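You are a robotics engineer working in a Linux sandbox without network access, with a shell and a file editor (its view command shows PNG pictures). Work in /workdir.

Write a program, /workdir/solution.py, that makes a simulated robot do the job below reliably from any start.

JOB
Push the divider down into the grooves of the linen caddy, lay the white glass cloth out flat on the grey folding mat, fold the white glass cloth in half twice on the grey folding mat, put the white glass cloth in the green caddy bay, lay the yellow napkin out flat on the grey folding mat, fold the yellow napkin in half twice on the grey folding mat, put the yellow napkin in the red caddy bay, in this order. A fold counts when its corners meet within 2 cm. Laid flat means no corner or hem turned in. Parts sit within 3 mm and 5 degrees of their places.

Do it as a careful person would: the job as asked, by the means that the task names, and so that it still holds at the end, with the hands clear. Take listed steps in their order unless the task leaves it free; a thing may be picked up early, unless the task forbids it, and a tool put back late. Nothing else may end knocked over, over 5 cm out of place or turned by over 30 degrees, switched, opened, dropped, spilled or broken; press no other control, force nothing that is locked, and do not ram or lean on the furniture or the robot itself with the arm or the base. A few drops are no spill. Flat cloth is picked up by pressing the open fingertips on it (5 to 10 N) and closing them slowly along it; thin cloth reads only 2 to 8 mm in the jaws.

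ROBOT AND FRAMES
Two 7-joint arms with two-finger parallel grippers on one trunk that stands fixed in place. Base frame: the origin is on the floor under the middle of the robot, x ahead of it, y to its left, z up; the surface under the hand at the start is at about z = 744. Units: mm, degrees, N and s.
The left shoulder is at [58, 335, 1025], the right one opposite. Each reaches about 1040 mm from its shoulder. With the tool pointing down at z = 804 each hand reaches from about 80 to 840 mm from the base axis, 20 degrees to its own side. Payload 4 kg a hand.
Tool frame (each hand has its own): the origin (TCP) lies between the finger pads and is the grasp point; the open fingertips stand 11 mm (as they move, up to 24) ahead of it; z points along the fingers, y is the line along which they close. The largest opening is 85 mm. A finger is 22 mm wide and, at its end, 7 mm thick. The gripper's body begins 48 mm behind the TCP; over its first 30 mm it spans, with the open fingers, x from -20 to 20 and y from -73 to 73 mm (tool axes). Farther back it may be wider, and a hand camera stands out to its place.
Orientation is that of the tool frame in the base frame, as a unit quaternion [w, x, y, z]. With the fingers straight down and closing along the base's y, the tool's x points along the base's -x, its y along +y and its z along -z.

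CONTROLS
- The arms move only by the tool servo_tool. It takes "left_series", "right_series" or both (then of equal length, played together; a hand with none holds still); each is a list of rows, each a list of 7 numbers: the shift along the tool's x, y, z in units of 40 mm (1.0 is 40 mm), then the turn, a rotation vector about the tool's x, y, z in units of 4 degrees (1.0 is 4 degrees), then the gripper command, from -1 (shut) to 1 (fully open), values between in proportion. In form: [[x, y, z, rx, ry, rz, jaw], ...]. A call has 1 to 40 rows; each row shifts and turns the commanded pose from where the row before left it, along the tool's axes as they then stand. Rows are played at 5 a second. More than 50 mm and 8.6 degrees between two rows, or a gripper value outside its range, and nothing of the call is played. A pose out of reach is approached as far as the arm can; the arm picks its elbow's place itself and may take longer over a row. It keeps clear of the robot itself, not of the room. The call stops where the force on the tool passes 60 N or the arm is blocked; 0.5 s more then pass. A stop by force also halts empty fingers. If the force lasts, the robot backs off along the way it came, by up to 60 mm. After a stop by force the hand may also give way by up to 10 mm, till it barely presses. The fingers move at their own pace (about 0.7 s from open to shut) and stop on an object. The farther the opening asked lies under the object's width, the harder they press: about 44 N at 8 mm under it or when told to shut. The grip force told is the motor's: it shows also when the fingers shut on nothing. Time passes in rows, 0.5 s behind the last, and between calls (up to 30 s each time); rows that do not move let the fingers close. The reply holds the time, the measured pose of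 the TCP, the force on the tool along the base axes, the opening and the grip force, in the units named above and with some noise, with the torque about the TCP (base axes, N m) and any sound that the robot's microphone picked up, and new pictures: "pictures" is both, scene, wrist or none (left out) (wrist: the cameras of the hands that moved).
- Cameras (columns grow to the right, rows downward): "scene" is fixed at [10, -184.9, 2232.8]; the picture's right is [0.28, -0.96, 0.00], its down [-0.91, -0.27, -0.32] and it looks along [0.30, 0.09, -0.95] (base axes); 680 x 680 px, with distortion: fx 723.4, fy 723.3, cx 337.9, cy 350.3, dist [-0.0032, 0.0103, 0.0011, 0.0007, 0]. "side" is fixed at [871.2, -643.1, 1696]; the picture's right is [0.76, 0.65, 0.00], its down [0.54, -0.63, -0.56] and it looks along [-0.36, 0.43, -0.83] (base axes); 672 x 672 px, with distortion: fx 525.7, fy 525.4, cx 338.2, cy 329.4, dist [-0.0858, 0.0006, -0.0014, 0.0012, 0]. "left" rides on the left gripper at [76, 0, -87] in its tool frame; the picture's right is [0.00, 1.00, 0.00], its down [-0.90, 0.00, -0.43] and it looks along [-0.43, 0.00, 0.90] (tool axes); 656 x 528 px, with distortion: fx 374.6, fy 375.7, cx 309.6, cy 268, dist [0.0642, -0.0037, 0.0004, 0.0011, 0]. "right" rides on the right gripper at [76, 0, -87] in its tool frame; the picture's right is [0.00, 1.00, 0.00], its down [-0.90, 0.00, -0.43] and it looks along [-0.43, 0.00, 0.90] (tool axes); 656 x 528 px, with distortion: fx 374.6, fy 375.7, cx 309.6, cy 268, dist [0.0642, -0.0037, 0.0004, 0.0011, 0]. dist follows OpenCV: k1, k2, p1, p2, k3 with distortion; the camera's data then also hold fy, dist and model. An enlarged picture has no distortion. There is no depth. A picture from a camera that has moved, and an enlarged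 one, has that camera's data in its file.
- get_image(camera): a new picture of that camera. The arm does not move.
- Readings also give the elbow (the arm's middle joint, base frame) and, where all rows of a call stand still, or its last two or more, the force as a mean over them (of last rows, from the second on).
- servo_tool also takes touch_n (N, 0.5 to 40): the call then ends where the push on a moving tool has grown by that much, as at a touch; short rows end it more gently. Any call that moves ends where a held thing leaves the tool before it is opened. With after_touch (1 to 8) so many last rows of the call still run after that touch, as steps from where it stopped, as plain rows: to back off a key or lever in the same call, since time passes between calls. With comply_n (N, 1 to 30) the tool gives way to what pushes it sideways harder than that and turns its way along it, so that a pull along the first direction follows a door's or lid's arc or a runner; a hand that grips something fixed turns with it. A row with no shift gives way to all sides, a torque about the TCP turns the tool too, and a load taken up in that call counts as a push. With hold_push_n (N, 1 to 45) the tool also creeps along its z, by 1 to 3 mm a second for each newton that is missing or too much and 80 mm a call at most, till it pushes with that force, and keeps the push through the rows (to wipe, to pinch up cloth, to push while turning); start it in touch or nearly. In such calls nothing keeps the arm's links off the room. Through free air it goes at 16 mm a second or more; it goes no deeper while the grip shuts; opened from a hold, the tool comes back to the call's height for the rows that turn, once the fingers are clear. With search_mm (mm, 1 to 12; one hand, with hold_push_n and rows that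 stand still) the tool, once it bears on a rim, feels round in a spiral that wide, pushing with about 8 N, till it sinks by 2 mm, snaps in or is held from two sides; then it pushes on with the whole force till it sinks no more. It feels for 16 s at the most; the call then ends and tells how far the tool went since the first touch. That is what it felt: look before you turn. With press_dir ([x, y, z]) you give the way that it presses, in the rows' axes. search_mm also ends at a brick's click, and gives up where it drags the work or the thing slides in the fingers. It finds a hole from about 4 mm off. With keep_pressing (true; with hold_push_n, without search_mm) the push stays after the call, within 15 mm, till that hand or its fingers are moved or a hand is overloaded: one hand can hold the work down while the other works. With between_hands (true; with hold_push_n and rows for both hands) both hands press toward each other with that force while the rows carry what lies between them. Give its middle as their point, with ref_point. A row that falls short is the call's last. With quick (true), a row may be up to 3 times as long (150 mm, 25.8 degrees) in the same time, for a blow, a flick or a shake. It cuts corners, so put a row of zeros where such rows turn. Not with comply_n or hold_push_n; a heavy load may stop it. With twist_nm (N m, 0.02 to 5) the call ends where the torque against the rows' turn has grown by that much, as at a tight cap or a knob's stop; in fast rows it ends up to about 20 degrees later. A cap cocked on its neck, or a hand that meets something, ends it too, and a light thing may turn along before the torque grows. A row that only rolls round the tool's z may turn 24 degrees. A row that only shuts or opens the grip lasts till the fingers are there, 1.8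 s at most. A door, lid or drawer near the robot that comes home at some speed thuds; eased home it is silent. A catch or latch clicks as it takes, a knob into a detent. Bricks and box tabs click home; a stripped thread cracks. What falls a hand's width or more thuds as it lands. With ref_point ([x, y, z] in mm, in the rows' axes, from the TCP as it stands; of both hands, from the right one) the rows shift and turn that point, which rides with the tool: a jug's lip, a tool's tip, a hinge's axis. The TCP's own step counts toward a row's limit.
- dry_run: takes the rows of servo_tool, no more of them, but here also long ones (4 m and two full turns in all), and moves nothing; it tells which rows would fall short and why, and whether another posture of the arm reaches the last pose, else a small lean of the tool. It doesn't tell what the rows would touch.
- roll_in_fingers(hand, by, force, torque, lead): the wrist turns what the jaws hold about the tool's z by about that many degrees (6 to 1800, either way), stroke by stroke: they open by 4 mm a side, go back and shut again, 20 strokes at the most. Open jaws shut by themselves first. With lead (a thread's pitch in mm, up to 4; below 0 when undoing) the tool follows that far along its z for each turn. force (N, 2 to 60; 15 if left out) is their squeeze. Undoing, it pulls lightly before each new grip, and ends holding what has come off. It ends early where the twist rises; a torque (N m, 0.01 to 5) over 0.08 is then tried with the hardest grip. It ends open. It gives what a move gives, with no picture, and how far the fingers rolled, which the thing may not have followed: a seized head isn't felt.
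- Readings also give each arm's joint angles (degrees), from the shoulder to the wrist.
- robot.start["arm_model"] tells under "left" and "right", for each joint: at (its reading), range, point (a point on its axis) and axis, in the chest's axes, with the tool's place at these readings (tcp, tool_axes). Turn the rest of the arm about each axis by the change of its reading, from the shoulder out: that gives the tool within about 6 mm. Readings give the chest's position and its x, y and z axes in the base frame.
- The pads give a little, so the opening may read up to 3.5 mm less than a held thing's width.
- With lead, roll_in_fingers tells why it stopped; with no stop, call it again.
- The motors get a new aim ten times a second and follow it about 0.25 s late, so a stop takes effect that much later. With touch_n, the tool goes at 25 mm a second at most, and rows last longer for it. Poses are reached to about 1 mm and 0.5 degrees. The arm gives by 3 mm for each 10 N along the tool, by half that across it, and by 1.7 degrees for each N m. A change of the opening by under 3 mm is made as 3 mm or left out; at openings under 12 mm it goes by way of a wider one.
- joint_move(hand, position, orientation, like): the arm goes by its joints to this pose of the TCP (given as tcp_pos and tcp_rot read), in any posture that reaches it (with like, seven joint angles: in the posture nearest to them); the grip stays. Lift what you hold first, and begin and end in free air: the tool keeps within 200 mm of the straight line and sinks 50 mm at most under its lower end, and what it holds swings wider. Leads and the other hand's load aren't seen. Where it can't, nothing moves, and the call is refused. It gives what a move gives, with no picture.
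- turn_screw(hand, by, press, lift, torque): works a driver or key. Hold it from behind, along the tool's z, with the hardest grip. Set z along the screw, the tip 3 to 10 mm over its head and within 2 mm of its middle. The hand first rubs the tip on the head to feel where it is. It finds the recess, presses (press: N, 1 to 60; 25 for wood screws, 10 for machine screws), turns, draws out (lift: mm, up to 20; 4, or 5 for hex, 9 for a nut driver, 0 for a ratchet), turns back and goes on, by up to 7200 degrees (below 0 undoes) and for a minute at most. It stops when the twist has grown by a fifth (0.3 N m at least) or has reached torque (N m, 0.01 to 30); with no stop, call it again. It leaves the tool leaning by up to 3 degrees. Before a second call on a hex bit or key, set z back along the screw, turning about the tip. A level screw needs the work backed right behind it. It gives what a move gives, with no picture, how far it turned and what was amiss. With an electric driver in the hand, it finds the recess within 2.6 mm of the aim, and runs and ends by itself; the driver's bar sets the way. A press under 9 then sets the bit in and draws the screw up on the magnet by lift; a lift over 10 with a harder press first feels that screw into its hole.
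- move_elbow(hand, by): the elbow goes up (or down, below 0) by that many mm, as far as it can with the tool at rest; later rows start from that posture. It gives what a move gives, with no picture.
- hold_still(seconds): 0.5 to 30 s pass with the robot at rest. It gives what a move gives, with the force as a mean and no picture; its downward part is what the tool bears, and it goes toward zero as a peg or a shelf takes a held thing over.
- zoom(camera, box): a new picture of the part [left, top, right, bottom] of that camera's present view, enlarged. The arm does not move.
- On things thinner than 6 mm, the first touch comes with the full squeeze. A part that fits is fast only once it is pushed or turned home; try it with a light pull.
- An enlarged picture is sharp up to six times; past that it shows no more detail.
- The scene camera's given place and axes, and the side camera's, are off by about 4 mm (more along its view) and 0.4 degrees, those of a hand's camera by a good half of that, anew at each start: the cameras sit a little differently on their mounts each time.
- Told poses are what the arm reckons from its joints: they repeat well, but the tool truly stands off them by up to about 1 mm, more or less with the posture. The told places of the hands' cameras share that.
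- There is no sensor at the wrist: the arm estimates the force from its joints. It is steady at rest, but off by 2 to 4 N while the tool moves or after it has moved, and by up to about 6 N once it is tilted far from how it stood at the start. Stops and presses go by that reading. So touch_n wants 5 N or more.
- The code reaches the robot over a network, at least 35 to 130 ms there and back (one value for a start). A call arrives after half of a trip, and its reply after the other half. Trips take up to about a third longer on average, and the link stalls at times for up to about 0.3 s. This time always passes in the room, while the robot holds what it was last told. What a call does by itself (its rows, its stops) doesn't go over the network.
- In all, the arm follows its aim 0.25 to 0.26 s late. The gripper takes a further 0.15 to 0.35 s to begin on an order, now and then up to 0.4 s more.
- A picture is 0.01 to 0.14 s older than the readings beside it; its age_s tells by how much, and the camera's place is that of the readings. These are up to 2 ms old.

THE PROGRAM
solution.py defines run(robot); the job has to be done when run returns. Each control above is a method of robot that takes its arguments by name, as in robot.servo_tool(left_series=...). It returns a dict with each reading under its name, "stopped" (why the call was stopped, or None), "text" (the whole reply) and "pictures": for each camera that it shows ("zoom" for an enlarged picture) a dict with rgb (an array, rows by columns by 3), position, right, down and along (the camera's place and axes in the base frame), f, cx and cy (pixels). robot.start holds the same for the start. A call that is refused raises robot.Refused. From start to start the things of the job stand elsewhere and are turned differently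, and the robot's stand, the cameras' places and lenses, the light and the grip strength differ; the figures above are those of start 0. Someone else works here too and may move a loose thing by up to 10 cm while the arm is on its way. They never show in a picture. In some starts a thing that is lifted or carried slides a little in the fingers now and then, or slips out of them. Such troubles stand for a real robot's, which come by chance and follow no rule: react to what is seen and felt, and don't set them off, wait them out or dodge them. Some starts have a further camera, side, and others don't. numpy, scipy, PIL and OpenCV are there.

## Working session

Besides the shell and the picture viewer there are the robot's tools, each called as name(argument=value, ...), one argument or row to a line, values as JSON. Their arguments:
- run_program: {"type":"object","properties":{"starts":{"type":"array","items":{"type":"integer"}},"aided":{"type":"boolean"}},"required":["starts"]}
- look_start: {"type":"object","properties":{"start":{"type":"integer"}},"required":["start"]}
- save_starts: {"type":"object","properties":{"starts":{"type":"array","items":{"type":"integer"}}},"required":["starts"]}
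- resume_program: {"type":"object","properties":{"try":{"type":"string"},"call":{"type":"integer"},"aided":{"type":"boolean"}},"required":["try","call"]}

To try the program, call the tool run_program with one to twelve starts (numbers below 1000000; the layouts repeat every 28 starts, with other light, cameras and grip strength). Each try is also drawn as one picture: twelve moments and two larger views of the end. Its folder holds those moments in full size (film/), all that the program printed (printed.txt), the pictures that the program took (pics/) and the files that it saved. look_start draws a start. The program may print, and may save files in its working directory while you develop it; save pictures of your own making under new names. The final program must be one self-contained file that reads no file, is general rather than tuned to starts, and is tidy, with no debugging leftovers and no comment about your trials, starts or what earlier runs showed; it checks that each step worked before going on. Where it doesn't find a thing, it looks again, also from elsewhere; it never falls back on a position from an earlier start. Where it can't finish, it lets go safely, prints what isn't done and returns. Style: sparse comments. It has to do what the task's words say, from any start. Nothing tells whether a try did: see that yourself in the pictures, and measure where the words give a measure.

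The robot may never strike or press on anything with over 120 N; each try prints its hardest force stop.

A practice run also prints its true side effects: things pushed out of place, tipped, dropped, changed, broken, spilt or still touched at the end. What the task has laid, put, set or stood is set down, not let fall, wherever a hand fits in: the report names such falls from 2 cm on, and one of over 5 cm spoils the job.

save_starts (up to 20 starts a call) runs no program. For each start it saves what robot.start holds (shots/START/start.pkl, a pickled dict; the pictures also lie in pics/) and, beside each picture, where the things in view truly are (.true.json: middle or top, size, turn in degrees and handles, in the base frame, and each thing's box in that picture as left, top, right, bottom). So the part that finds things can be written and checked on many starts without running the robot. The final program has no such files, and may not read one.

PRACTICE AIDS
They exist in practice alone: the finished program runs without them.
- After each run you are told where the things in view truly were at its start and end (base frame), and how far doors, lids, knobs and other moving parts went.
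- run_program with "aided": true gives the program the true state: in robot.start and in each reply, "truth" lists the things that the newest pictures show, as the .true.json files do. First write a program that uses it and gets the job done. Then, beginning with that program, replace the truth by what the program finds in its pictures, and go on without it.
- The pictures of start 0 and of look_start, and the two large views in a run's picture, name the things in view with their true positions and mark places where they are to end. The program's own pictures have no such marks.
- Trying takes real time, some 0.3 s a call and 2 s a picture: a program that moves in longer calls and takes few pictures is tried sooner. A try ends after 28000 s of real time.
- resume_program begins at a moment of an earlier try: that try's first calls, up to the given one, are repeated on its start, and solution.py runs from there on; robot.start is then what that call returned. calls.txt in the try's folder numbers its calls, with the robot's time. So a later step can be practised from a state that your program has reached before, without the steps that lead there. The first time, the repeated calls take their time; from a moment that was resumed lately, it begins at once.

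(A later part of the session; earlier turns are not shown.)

View /workdir/pics/m.png

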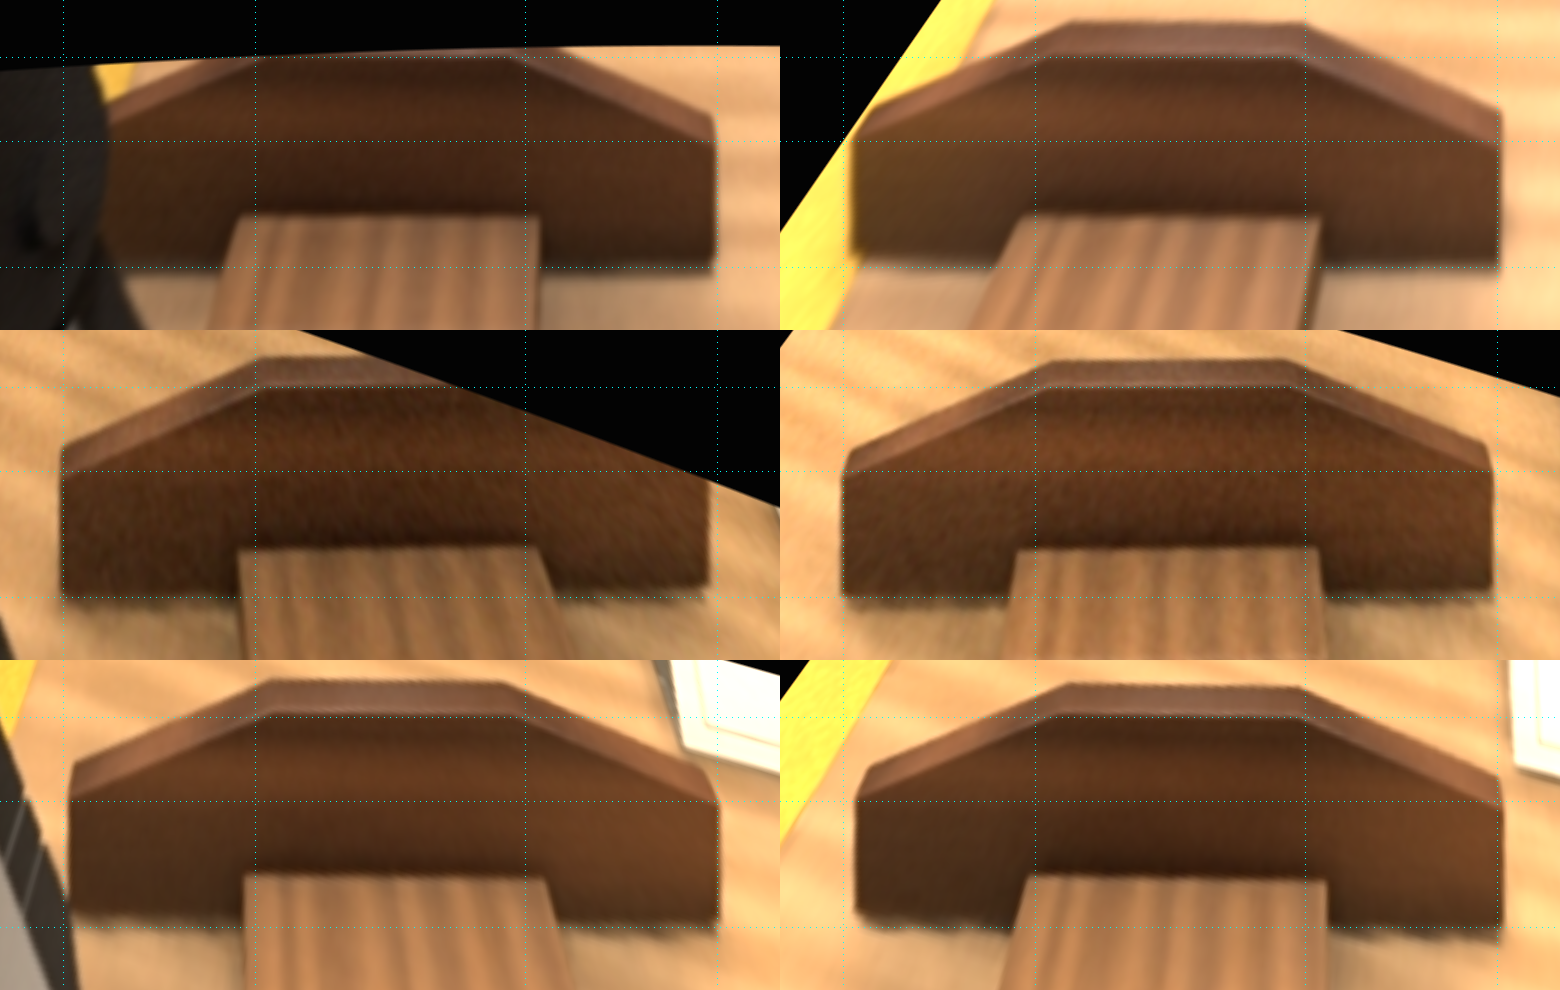

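```bash
cd /workdir; cat dev/b17.py dev/b21.py
```

```text
X = np.array([1., 0, 0]); Y = np.array([0, 1., 0])
def pinch(b, spec, z, w=44, F=8, k=0.0, yaws=None):
    # spec: hand -> (centre, dir); k=.5 keeps the finger on the +dir side in place
    goals = {}
    for h, (p, d) in spec.items():
        f = closing_along(d, (yaws or {}).get(h, 180))
        goals[h] = (at(p, z + TIP - (w / 85) ** 2.5 * 13), f, w)
    b.travel({h: (g[0] + UP * 25, g[1], w) for h, g in goals.items()}, 830)
    b.move({h: (g[0] + UP * 2, g[1]) for h, g in goals.items()})
    err = [I(b.place(h) - goals[h][0]) for h in spec]
    b.follow({h: [b.pose(h)] * 4 for h in spec}, hold_push_n=F)
    ws = np.linspace(w, 13, max(2, round((w - 13) / 7.5)) + 1)[1:]
    rise = lambda x: UP * 13 * ((w / 85) ** 2.5 - (x / 85) ** 2.5)
    b.follow({h: [(b.place(h) + spec[h][1] * k * (w - x) + rise(x), b.frame(h), x) for x in ws] for h in spec}, hold_push_n=F)
    b.grip(spec, SHUT)
    log('  pinch', err if np.abs(err).max() > 4 else '', [(b.width(h), b.now[h + '_finger_force'], round(b.tip(h)[2])) for h in spec], thing(b, 'white')['top_z'])

def both(m, u, sep, lean, opening=SHUT):
    f = leaned(closing_along(u), -np.cross(u, UP), lean)
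    return {h: (m + SIDE[h] * u * sep / 2 - TIP * f[:, 2], f, opening) for h in HANDS}
def play(b, seq, **kw): return b.follow({h: [s[h] for s in seq] for h in seq[0]}, **kw)
def sides(C): return [round(norm(C[i] - C[(i + 1) % 4])) for i in range(4)]

def lay(b, name, mat, L, W, how):
    for attempt in range(3):
        C = corners(b, name)
        spec = {}
        for h, c, o, f in (('left', C[0], C[1], C[3]), ('right', C[1], C[0], C[2])):
            u, v = unit(flat(o - c)), unit(flat(f - c))
            spec[h] = (c + v * 14 + u * 27, u)
        pinch(b, spec, 743, k=.5)
        r = b.shift(HANDS, np.array([8, 0, 40.]), step=15)
        if min(b.width(h) for h in HANDS) > 1 and not r['stopped']: break
        b.shift(HANDS, np.array([-8, 0, -33.])); b.grip(HANDS, 40); b.shift(HANDS, UP * 40)
    else:
        return False
    sep = W - 2 * 49 + 14
    m0 = (b.tip('left') + b.tip('right')) / 2; u0 = unit(flat(b.tip('left') - b.tip('right'))); v0 = np.cross(u0, UP)
    top = 745 + L + 5
    xn = mat[0] - L / 2 + 10; xf = mat[0] + 160
    r = play(b, [both(at(m0 + v0 * 100, 745 + 190), u0, sep, 10), both(at(m0 + v0 * 150, top), u0, sep, 20), both(np.array([xf, mat[1], top]), Y, sep, 20)], step=30)
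    r = play(b, [both(np.array([xf, mat[1], 745 + L - 35]), Y, sep, 20), both(np.array([xf - 70, mat[1], 745 + L - 75]), Y, sep, 15), both(np.array([xn + 30, mat[1], 745 + 25]), Y, sep, 5), both(np.array([xn, mat[1], 745 + 6]), Y, sep, 0)], step=20)
    if how == 0:
        b.move({h: (b.place(h) + SIDE[h] * Y * 25 + UP * 2, None, 50) for h in HANDS}, step=8)
        b.move({h: (b.place(h) + SIDE[h] * Y * 25 + UP * 25,) for h in HANDS})
    else:
        b.shift(HANDS, -UP * 3)
        b.follow({h: [b.pose(h)] * 4 for h in HANDS}, hold_push_n=8)
        b.follow({h: [(b.place(h) + SIDE[h] * Y * x / 2, b.frame(h), x) for x in (14, 22, 30, 38, 46, 52, 52)] for h in HANDS}, hold_push_n=8)
        if how == 2: b.move({h: (b.place(h) + SIDE[h] * Y * 15,) for h in HANDS}, step=5, hold_push_n=8)
        b.shift(HANDS, UP * 35)
    C = corners(b, name)
    log('LAY', how, 'sides', sides(C), I(C[0] - mat), I(C[1] - mat), thing(b, name)['top_z'])
    return True

def look(b, mat):
    b.travel({'left': (np.array([mat[0] - 50, mat[1] + 330, 950]), upright(180)), 'right': (np.array([mat[0] - 30, mat[1], 1040]), leaned(upright(180), toward(180), 8), 85)})
    b.call('get_image', camera='right')


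def pair(m, u, sep, splay=0, way=None, lean=0, opening=SHUT, twist=0):
    out = {}
    for h in HANDS:
        o = SIDE[h] * u
        f = leaned(upright(heading(o) + 180 + twist), o, splay)
        if lean: f = leaned(f, way, lean)
        out[h] = (m + o * sep / 2 - TIP * f[:, 2], f, opening)
    return out

def pinch2(b, m, u, sep, splay, w, F, twist=0):
    drop = lambda x: 13 * (x / 85) ** 2.5
    b.travel(pair(m + UP * 25, u, sep + 30, splay, opening=w, twist=twist), 830)
    play(b, [pair(m + UP * 20, u, sep, splay, opening=w, twist=twist), pair(m + UP * (2 - drop(w)), u, sep, splay, opening=w, twist=twist)])
    b.follow({h: [b.pose(h)] * 4 for h in HANDS}, hold_push_n=F)
    ws = np.linspace(w, 13, max(2, round((w - 13) / 7.5)) + 1)[1:]
    b.follow({h: [(b.place(h) + UP * (drop(w) - drop(x)), b.frame(h), x) for x in ws] for h in HANDS}, hold_push_n=F)
    b.grip(HANDS, SHUT)
    log('  pinch', [(b.width(h), b.now[h + '_finger_force'], round(b.tip(h)[2])) for h in HANDS], thing(b, 'white')['top_z'])

def drape(b, m0, u0, sep, splay, hang, land, u, v, length, floor=745):
    r = play(b, [pair(at(m0, floor + hang + 25), u0, sep, splay)], step=20)
    r = play(b, [pair(at(land - v * 35, floor + hang + 30), u, sep, splay)], step=20, turn=4)
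    state(b, 'white', ' hang'); log('   ', grips(b), r['stopped'])
    r = play(b, [pair(at(land + v * 25, floor + hang - 20), u, sep, splay), pair(at(land + v * (length - 45), floor + 28), u, sep, splay), pair(at(land + v * (length - 15), floor + 10), u, sep, splay)], step=15)
    state(b, 'white', ' down'); log('   ', grips(b), r['stopped'], [I(b.tip(h)) for h in HANDS])
    b.move({h: (b.place(h) + v * 15, None, 32) for h in HANDS}, step=5)
    b.shift(HANDS, v * 30, step=10)
    b.shift(HANDS, UP * 50)

def outline(b, mat, z):
    view = View(b.now['pictures']['right']); G = grid(mat, (170, 210), z)
    im = view.sample(view.rgb, G).astype(np.float32)
    seen = ndimage.binary_erosion(im.sum(-1) > 0, iterations=4)
    L = np.log(cv2.GaussianBlur(im, (0, 0), 1.5) + 4); s = L[..., 0] - L[..., 2] + 0.12 * L[..., 1]
    lo, hi = np.percentile(s[seen], [12, 93])
    lab, n = ndimage.label(ndimage.binary_opening(seen & (s > (lo + hi) / 2), iterations=2))
    m = ndimage.binary_fill_holes(lab == 1 + np.argmax(np.bincount(lab.ravel())[1:]))
    return G[m]

def fold1(b, name, mat, L, W, w, phi, z=746):
    C = corners(b, name); u = unit(flat(C[3] - C[2]))
    P = dict(left=C[3] + unit(flat(C[0] - C[3])) * (L / 2 - 3) - u * 19, right=C[2] + unit(flat(C[1] - C[2])) * L / 2 + u * 19)
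    m = at((P['left'] + P['right']) / 2, z); u = unit(flat(P['left'] - P['right'])); sep = norm(flat(P['left'] - P['right']))
    pinch2(b, m, u, sep, 0, w, 8)
    u1 = toward(90 + phi); v = np.cross(u1, UP)
    drape(b, m, u, sep, 0, L / 2 - w / 2, mat - X * 15 - v * 88, u1, v, L / 2 + 10)
    C = corners(b, name)
    log('FOLD1', w, 'gaps', I(C[3] - C[0]), I(C[2] - C[1]), 'sides', sides(C), thing(b, name)['top_z'], thing(b, name)['lies_open'])

def spread(b, name, tag):
    C = corners(b, name); t = thing(b, name)
    log(tag, 'spread', round(max(norm(p - q) for p in C for q in C)), I(C - C.mean(0)), 'at', I(C.mean(0)), t['top_z'], t['lies_open'])

def edge_grip(b, h, edge, out, inside=30, outside=8, roll=0, F=8, z=745, keep=1.0):
    # rear finger presses `inside` mm in, front finger slides on the mat
    w = inside + outside
    f = leaned(closing_along(out), out, roll); y = f[:, 1] * np.sign(f[:, 1] @ out)
    drop = lambda x: TIP - 13 * (x / 85) ** 2.5
    mid = at(edge + out * (outside - inside) / 2, z + 3 + w / 2 * abs(math.sin(math.radians(roll))))
    p = mid - drop(w) * f[:, 2]
    b.travel({h: (p + UP * 30, f, w)}, 830); b.move({h: (p + UP * 2,)})
    b.follow({h: [b.pose(h)] * 4}, hold_push_n=F)
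    ws = np.linspace(w, 13, max(2, round((w - 13) / 6)) + 1)[1:]
    p = b.place(h); s = math.sin(math.radians(roll))
    b.follow({h: [(p - flat(y) * (w - x) * (keep - .5) - UP * (w - x) / 2 * s - (drop(x) - drop(w)) * f[:, 2], f, x) for x in ws]}, hold_push_n=F)
    b.grip([h], SHUT)
    log('  grip', grips(b)[1], I(b.tip(h)), I(b.force(h)))


def ahead(x): return TIP - 13 * (x / 85) ** 2.5
def pinch_any(b, spec, F, pics=None):
    # spec: hand -> (start centre of tips, end centre, frame, opening)
    def pose(h, t, up=0, base=None):
        p, q, f, w = spec[h]; x = w + (13 - w) * t
        return (p + (q - p) * (w - x) / w - ahead(x) * f[:, 2] + UP * up + (0 if base is None else base[h]), f, x)
    mid = sum(s[0] for s in spec.values()) / len(spec)
    b.travel({h: (pose(h, 0, 28)[0] + unit(flat(spec[h][0] - mid)) * 15,) + pose(h, 0)[1:] for h in spec}, 830)
    b.follow({h: [pose(h, 0, 22), pose(h, 0, 3)] for h in spec}, **({'pictures': 'wrist'} if pics else {}))
    log('  err', [I(b.place(h) - pose(h, 0, 3)[0]) for h in spec])
    b.follow({h: [b.pose(h)] * 4 for h in spec}, hold_push_n=F)
    base = {h: b.place(h) - pose(h, 0)[0] for h in spec}
    b.follow({h: [pose(h, t, 0, base) for t in np.linspace(0, 1, 6)[1:]] for h in spec}, hold_push_n=F)
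    b.grip(spec, SHUT)
    log('  pinch', [(b.width(h), b.now[h + '_finger_force'], round(b.tip(h)[2])) for h in spec], thing(b, 'white')['top_z'])

def mask_points(view, G):
    im = view.sample(view.rgb, G).astype(np.float32)
    L = np.log(cv2.GaussianBlur(im, (0, 0), 1.0) + 4); return L[..., 0] - L[..., 2] + 0.12 * L[..., 1], L[..., 1]

def report(b, name, tag, v):
    C = corners(b, name); u = np.cross(UP, v); G = (C - C.mean(0)) @ np.array([-v, -u]).T
    log(tag, 'a', I(G[:, 0]), 'b', I(G[:, 1]), 'spread', round(max(norm(p - q) for p in C for q in C)), thing(b, name)['top_z'], thing(b, name)['lies_open'])



def edge_seen(b, E, u, v):
    ts = np.arange(-14, 26, .5); G = E + u * ts[:, None, None] + v * np.arange(-12, 12, .5)[None, :, None]
    g = mask_points(View(b.now['pictures']['right']), G)[1].mean(1); e = ts[np.argmax(np.diff(g))]
    return e

def report2(b, name, tag, out, u):
    C = corners(b, name); G = (C - C.mean(0)) @ np.array([-out, -u]).T
    log(tag, 'a', I(G[:, 0]), 'b', I(G[:, 1]), 'spread', round(max(norm(p - q) for p in C for q in C)), I(C[:, 2]), thing(b, name)['top_z'], thing(b, name)['lies_open'])

def carry(b, name, mat, out, u, inside, roll, bay, lean, H=62):
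    B = np.array(thing(b, bay)['top']); d = toward(thing(b, 'linen')['yaw']); d = d * np.sign(d @ out)
    Q = outline(b, mat, 755); c = Q.mean(0)
    front = Q[(Q - c) @ out > 45]; t = (front - c) @ u
    mid = c + u * (t.min() + t.max()) / 2
    edge = mid + out * ((Q[abs((Q - mid) @ u) < 11] - mid) @ out).max()
    f0 = closing_along(out)
    b.move({'right': (at(edge, 900), f0), 'left': aim(b, 'left', at(edge, 780) + out * 100, toward(100), 400, 45)})
    w = inside + 8; f = leaned(f0, out, roll)
    pinch_any(b, {'right': (at(edge, 747) - out * (inside - w / 2) + UP * w / 2 * math.sin(math.radians(roll)), at(edge, 747) - out * inside, f, w)}, 8)
    report2(b, name, '  gripped', out, u)
    t0 = flat(b.tip('right')); t1 = flat(B) - d * 150; L = norm(t1 - t0)
    def over(p, way, z, a): g = leaned(closing_along(way), way, a); return {'right': (at(p, z) - TIP * g[:, 2], g, SHUT)}
    seq = []
    for s in np.linspace(0, 1, 11)[1:]:
        p = (2*s**3-3*s*s+1) * t0 + (s**3-2*s*s+s) * L * out + (3*s*s-2*s**3) * t1 + (s**3-s*s) * L * d
        dp = (6*s*s-6*s) * t0 + (3*s*s-4*s+1) * L * out + (6*s-6*s*s) * t1 + (3*s*s-2*s) * L * d
        way = unit(unit(dp) + out * (1 - s) + d * s)
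        seq.append(over(p, way, 755 + (H - 10) * s, lean * min(1, 3 * s)))
    play(b, seq, step=15); u1 = np.cross(UP, d); report2(b, name, '  drag', d, u1); b.call('get_image', camera='left')
    r = play(b, [over(B - d * 30, d, 745 + H, lean), over(B + d * 55, d, 790, 0), over(B + d * 70, d, 762, 0)], step=15)
    report2(b, name, '  in', d, u1); log('   ', grips(b)[1], r['stopped'])
    b.move({'right': (b.place('right') + d * 4 + UP * 2, None, 26)}, step=3)
    b.shift(['right'], UP * 60)
    report2(b, name, 'END %s %d %d lean %d' % (bay, inside, roll, lean), d, u1)
    b.move({'right': (at(B - X * 60, 960), upright(180), 85)}, pictures='wrist')


def gaps(b, name, tag):
    C = corners(b, name); v = unit(flat(C[1] + C[2] - C[0] - C[3])); u = np.cross(UP, v); M = np.array([u, v]).T
    log(tag, 'L', I((C[3] - C[0]) @ M), 'R', I((C[2] - C[1]) @ M), I(C[2]), I(C[3]), thing(b, name)['top_z'])

def slide(b, moves, F=8):
    b.travel({h: (at(p, 775 + TIP), closing_along(d), SHUT) for h, (p, d) in moves.items()}, 810)
    b.move({h: (at(p, 750 + TIP),) for h, (p, d) in moves.items()})
    b.follow({h: [b.pose(h)] * 4 for h in moves}, hold_push_n=F)
    b.move({h: (b.place(h) + d,) for h, (p, d) in moves.items()}, step=4, hold_push_n=F); b.shift(moves, UP * 30)


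def grab2(b, name, mat, over, soff, sinset, w=46, F=8):
    C = corners(b, name); v = unit(flat(C[1] + C[2] - C[0] - C[3])); u = np.cross(UP, v)
    Q = outline(b, mat, 746); c = at(C.mean(0), 746)
    t = (Q[abs((Q - c) @ v) < 25] - c) @ u; lo, hi = np.percentile(t, 0.3), t.max()
    E = c + u * lo
    fr = upright(heading(-u) + 180); fl = leaned(upright(heading(u) + 180), u, 4 if sinset < 30 else 8)
    b.travel({'right': (E + UP * 18 - ahead(w) * fr[:, 2], fr, w)}, 830); b.call('get_image', camera='right')
    e = edge_seen(b, E, u, v); log('  edge corr', e, 'width', round(hi - lo)); E = E + u * e
    S = c + u * (hi + e - sinset) + v * soff
    p = E + u * (over - 11)
    pinch_any(b, {'left': (S + UP * 2, S + UP * 2, fl, w), 'right': (p, p, fr, w)}, F)
    return v, u
```

```bash
cd /workdir; cat dev/b27.py dev/b29.py dev/b31.py dev/e31.py
```

```text
def grab4(b, name, mat, over, sinset, eoff, soff, w=46, F=8):
    C = corners(b, name); v = unit(flat(C[1] + C[2] - C[0] - C[3])); u = np.cross(UP, v)
    Q = outline(b, mat, 746); c = at(C.mean(0), 746); eo = ((C[2] + C[3]) / 2 - c) @ v - eoff
    t = (Q[abs((Q - c) @ v) < 25] - c) @ u; lo, hi = np.percentile(t, 0.3), t.max()
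    A = (Q - c) @ u; V = (Q - c) @ v
    log('  mids', [round((V[abs(A - a) < 3].min() + V[abs(A - a) < 3].max()) / 2, 1) for a in (25, 60, 100, 120)], 'lo,hi', round(lo), round(hi))
    E = c + u * lo + v * eo
    f0 = upright(heading(-u) + 180); fl = leaned(upright(heading(u) + 180), u, 4)
    b.travel({'right': (E + UP * 18 - ahead(w) * f0[:, 2], f0, w)}, 830); b.call('get_image', camera='right')
    e = edge_seen(b, E, u, v) / 2; log('  edge corr', e, 'width', round(hi - lo), 'eo', round(eo, 1)); E = E + u * e
    S = c + u * (hi + e - sinset) + v * soff
    p = E + u * (over - 11)
    pinch_any(b, {'left': (S + UP * 2, S + UP * 2, fl, w), 'right': (p, p, f0, w)}, F)
    return v, u

def nudge(b, h, p, d, F=8, z=752):
    b.travel({h: (at(p, z + 30 + TIP), closing_along(d), SHUT)}, 830)
    b.move({h: (at(p, z + TIP),)})
    b.follow({h: [b.pose(h)] * 6}, hold_push_n=F); z0 = b.tip(h)[2]
    b.move({h: (b.place(h) + d,)}, step=4, hold_push_n=F); log('   pressed at', round(z0), round(b.tip(h)[2]), I(b.force(h))); b.shift([h], UP * 35)

def fold2m(b, name, v, u, half=180):
    P = {h: at(b.tip(h), 745) for h in HANDS}; R = {h: b.frame(h) for h in HANDS}; c = (P['left'] + P['right']) / 2
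    k = half - 180
    def go(d, points, tag=None, **kw):
        o = 200 + k
        r = b.follow({h: [(P[h] + d * (s - o) + UP * z - TIP * R[h][:, 2], R[h], SHUT) for s, z in points] for h in HANDS}, **kw)
        if r['stopped']: log('STOP', r['stopped'])
        if tag:
            C = corners(b, name); log(tag, 's', I((C - c) @ d + o), 'b', I((C - c) @ -u), 'z', I(C[:, 2] - 745), grips(b))
    go(v, [(200 + k, 197 + k), (-25, 197 + k)], 'hang', step=18)
    go(v, [(0, 165 + k), (45, 158 + k), (225 + k, 28), (250 + k, 10)], step=14)
    b.grip(HANDS, 26); b.move({h: (b.place(h) + u * SIDE[h] * 28 + UP * 10,) for h in HANDS}, step=10); b.shift(HANDS, UP * 50)
    report2(b, name, 'FOLD2', v, u)

def carry2(b, name, mat, out, u, bay, mode, H=62):
    B = np.array(thing(b, bay)['top']); d = toward(thing(b, 'linen')['yaw']); d = d * np.sign(d @ out)
    Q = outline(b, mat, 755); c = Q.mean(0)
    front = Q[(Q - c) @ out > 45]; t = (front - c) @ u
    mid = c + u * (t.min() + t.max()) / 2
    edge = mid + out * ((Q[abs((Q - mid) @ u) < 11] - mid) @ out).max()
    f0 = closing_along(out)
    if mode == 'pin':
        inside, roll = 20, 5; w = inside + 8; f = leaned(f0, out, roll)
        pinch_any(b, {'right': (at(edge, 747) - out * (inside - w / 2) + UP * w / 2 * math.sin(math.radians(roll)), at(edge, 747) - out * inside, f, w)}, 8)
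    else:
        inside, roll = 27, 12; w = inside + 7; f = leaned(f0, out, roll)
        pinch_any(b, {'right': (at(edge, 746) - out * (inside - w / 2) + UP * w / 2 * math.sin(math.radians(roll)), at(edge, 746) - out * 10, f, w)}, 6)
    report2(b, name, '  gripped', out, u)
    t0 = flat(b.tip('right')); t1 = flat(B) - d * 150; L = norm(t1 - t0)
    def over(p, way, z, a): g = leaned(closing_along(way), way, a); return {'right': (at(p, z) - TIP * g[:, 2], g, SHUT)}
    seq = []
    for s in np.linspace(0, 1, 11)[1:]:
        p = (2*s**3-3*s*s+1) * t0 + (s**3-2*s*s+s) * L * out + (3*s*s-2*s**3) * t1 + (s**3-s*s) * L * d
        dp = (6*s*s-6*s) * t0 + (3*s*s-4*s+1) * L * out + (6*s-6*s*s) * t1 + (3*s*s-2*s) * L * d
        way = unit(unit(dp) + out * (1 - s) + d * s)
        seq.append(over(p, way, 755 + (H - 10) * s, 0))
    play(b, seq, step=15); u1 = np.cross(UP, d); report2(b, name, '  drag', d, u1)
    r = play(b, [over(B - d * 30, d, 745 + H, 0), over(B + d * 55, d, 790, 0), over(B + d * 70, d, 762, 0)], step=15)
    log('   ', grips(b)[1], r['stopped'])
    b.move({'right': (b.place('right') + d * 4 + UP * 2, None, 26)}, step=3)
    b.shift(['right'], UP * 60)
    report2(b, name, 'END %s %s' % (bay, mode), d, u1)

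def held_pair(b, u0):
    """Returns f(middle, heading of the line, opening) -> poses, keeping the hands' present relation."""
    T = {h: flat(b.tip(h)) for h in HANDS}; c = (T['left'] + T['right']) / 2; R = {h: b.frame(h) for h in HANDS}
    def poses(m, u, opening=SHUT):
        Z = turned(UP, u - u0)
        return {h: (m + Z @ (T[h] - c) - TIP * (Z @ R[h])[:, 2], Z @ R[h], opening) for h in HANDS}
    return c, poses

def fold1x(b, name, mat, L, off, w=46, z=742):
    C = corners(b, name); u = unit(flat(C[3] - C[2]))
    P = dict(left=C[3] + unit(flat(C[0] - C[3])) * (L / 2 - 3) - u * 19, right=C[2] + unit(flat(C[1] - C[2])) * L / 2 + u * 19)
    u = unit(flat(P['left'] - P['right'])); f = upright(heading(u) + 180)
    pinch_any(b, {h: (at(P[h], z), at(P[h], z), f, w) for h in HANDS}, 8)
    c, poses = held_pair(b, heading(u)); hang = L / 2 - w / 2; length = L / 2 + 10; v = -Y
    land = mat + Y * (215 + off) - X * 20
    play(b, [poses(at(c, 745 + hang + 25), heading(u))], step=20)
    r = play(b, [poses(at(land - v * 35, 745 + hang + 30), 0)], step=20, turn=4)
    log('  hang', grips(b), r['stopped'], [I(b.tip(h) - mat) for h in HANDS])
    play(b, [poses(at(land + v * 25, 745 + hang - 20), 0), poses(at(land + v * (length - 45), 773), 0), poses(at(land + v * (length - 15), 755), 0)], step=15)
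    b.move({h: (b.place(h) + v * 15, None, 32) for h in HANDS}, step=5)
    b.shift(HANDS, v * 30, step=10); b.shift(HANDS, UP * 50)
    gaps(b, name, 'FOLD1'); log('  ', I(corners(b, name) - mat))

def drape2(b, name, end, u0, u1, sign, half=180):
    c, poses = held_pair(b, u0); v = toward(u1 + sign * 90); k = half - 180
    def go(points, **kw):
        r = play(b, [poses(at(end + v * (s - 250 - k), 745 + z), u1) for s, z in points], **kw)
        if r['stopped']: log('STOP', r['stopped'])
    play(b, [poses(at(c, 745 + 197 + k), u0)], step=18)
    go([(-25, 197 + k)], step=18, turn=4)
    C = corners(b, name); m = (b.tip('left') + b.tip('right')) / 2; u = unit(flat(b.tip('left') - b.tip('right')))
    log('  hang s', I((C - m) @ v), 'b', I((C - m) @ -u), 'z', I(C[:, 2] - 745), grips(b))
    go([(0, 165 + k), (45, 158 + k), (225 + k, 28), (250 + k, 10)], step=14)
    b.grip(HANDS, 26); b.move({h: (b.place(h) + u * SIDE[h] * 28 + UP * 10,) for h in HANDS}, step=10); b.shift(HANDS, UP * 50)
    return v, u

def unpinch(b, h, w=46):
    b.follow({h: [b.pose(h)] * 3}, hold_push_n=8)
    b.follow({h: [b.pose(h, None, None, x) for x in (14, 22, 30, 38, w, w + 6, w + 6)]}, hold_push_n=8)
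    b.shift([h], UP * 25)

def grab5(b, name, mat, over, sinset, soff, limit, w=46, F=8):
    C = corners(b, name); v = unit(flat(C[1] + C[2] - C[0] - C[3])); u = np.cross(UP, v)
    Q = outline(b, mat, 746); c = at(C.mean(0), 746); eo = ((C[2] + C[3]) / 2 - c) @ v - 1
    t = (Q[abs((Q - c) @ v) < 25] - c) @ u; lo, hi = np.percentile(t, 0.3), t.max()
    E = c + u * lo + v * eo
    f0 = upright(heading(-u) + 180); fl = leaned(upright(heading(u) + 180), u, 4)
    b.travel({'right': (E + UP * 18 - ahead(w) * f0[:, 2], f0, w)}, 830); b.call('get_image', camera='right')
    e = edge_seen(b, E, u, v) / 2; E = E + u * e
    S = c + u * (hi + e - sinset) + v * soff + UP * 2
    p = E + u * (over - 11)
    pinch_any(b, {'left': (S, S, fl, w), 'right': (p, p, f0, w)}, F)
    for d in (-4, 4):
        if b.width('left') < limit: break
        unpinch(b, 'left'); pinch_any(b, {'left': (S + v * d, S + v * d, fl, w)}, F)
    return v, u

def closeup(b, p, way, dist=150, down=42, zoom=True):
    goal = aim(b, 'right', p, way, dist, down)
    b.travel({'right': goal}, 850); r = b.call('get_image', camera='right')

def deck(b, name, v, u, z, tag, F=5):
    C = corners(b, name); D = flat(C[1] - C[0]); spread = max(norm(p - q) for p in C for q in C)
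    if spread < 13: return
    half = flat(C[1] + C[2] - C[0] - C[3]) / 2
    side = 100 if half @ u > 6 else 30
    d = D * .9
    p = C[0] + v * 28 + u * side
    b.travel({'right': (at(p, z + 25 + TIP), upright(heading(u) + 180), SHUT)}, 830)
    b.move({'right': (at(p, z + TIP),)})
    b.follow({'right': [b.pose('right')] * 5}, hold_push_n=F)
    b.move({'right': (b.place('right') + d + unit(d) * 1.5,)}, step=3, hold_push_n=F); b.shift(['right'], UP * 30)
    M = (corners(b, name) - C) @ np.array([-v, -u]).T
    log('  slide at', side, 'by', I(d @ np.array([-v, -u]).T), 'moved', I(M[[0, 3, 2, 1]]))
    report2(b, name, tag, v, u)

def run(robot):
    b = Arms(robot); k = startno() // 28 % 6; name = 'white'
    mat = np.array(thing(b, 'mat')['top'])
    b.unwind()
    fold1(b, name, mat, 280, 360, 46, 14, 742)
    C = corners(b, name); v = unit(flat(C[1] + C[2] - C[0] - C[3])); u = np.cross(UP, v)
    slide(b, {'right': (C.mean(0) + u * 75, u * 8)})
    gaps(b, name, 'slid')
    look(b, mat)
    v, u = grab5(b, name, mat, 9.5, [23, 12][k % 2], 4, [5, 12][k % 2])
    fold2m(b, name, v, u)
    b.travel({'left': (np.array([mat[0] - 50, mat[1] + 330, 950]), upright(180))})
    for i in range(2):
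        deck(b, name, v, u, 752, 'DECK')
    C = corners(b, name)
    b.travel({'right': (at(C.mean(0), 850), leaned(upright(40), toward(220), 15), 85)}, 850); b.call('get_image', camera='right')
    b.call('zoom', camera='right', box=[160, 130, 460, 430])
    look(b, mat)
    carry2(b, name, mat, v, u, 'green', 'scoop')
    d = toward(thing(b, 'linen')['yaw']); d = d * np.sign(d @ v)
    deck(b, name, d, np.cross(UP, d), 756, 'BAY')
    B = np.array(thing(b, 'green')['top'])
    b.travel({'right': (at(B - X * 20, 960), upright(180), 85)}); b.call('get_image', camera='right')
```

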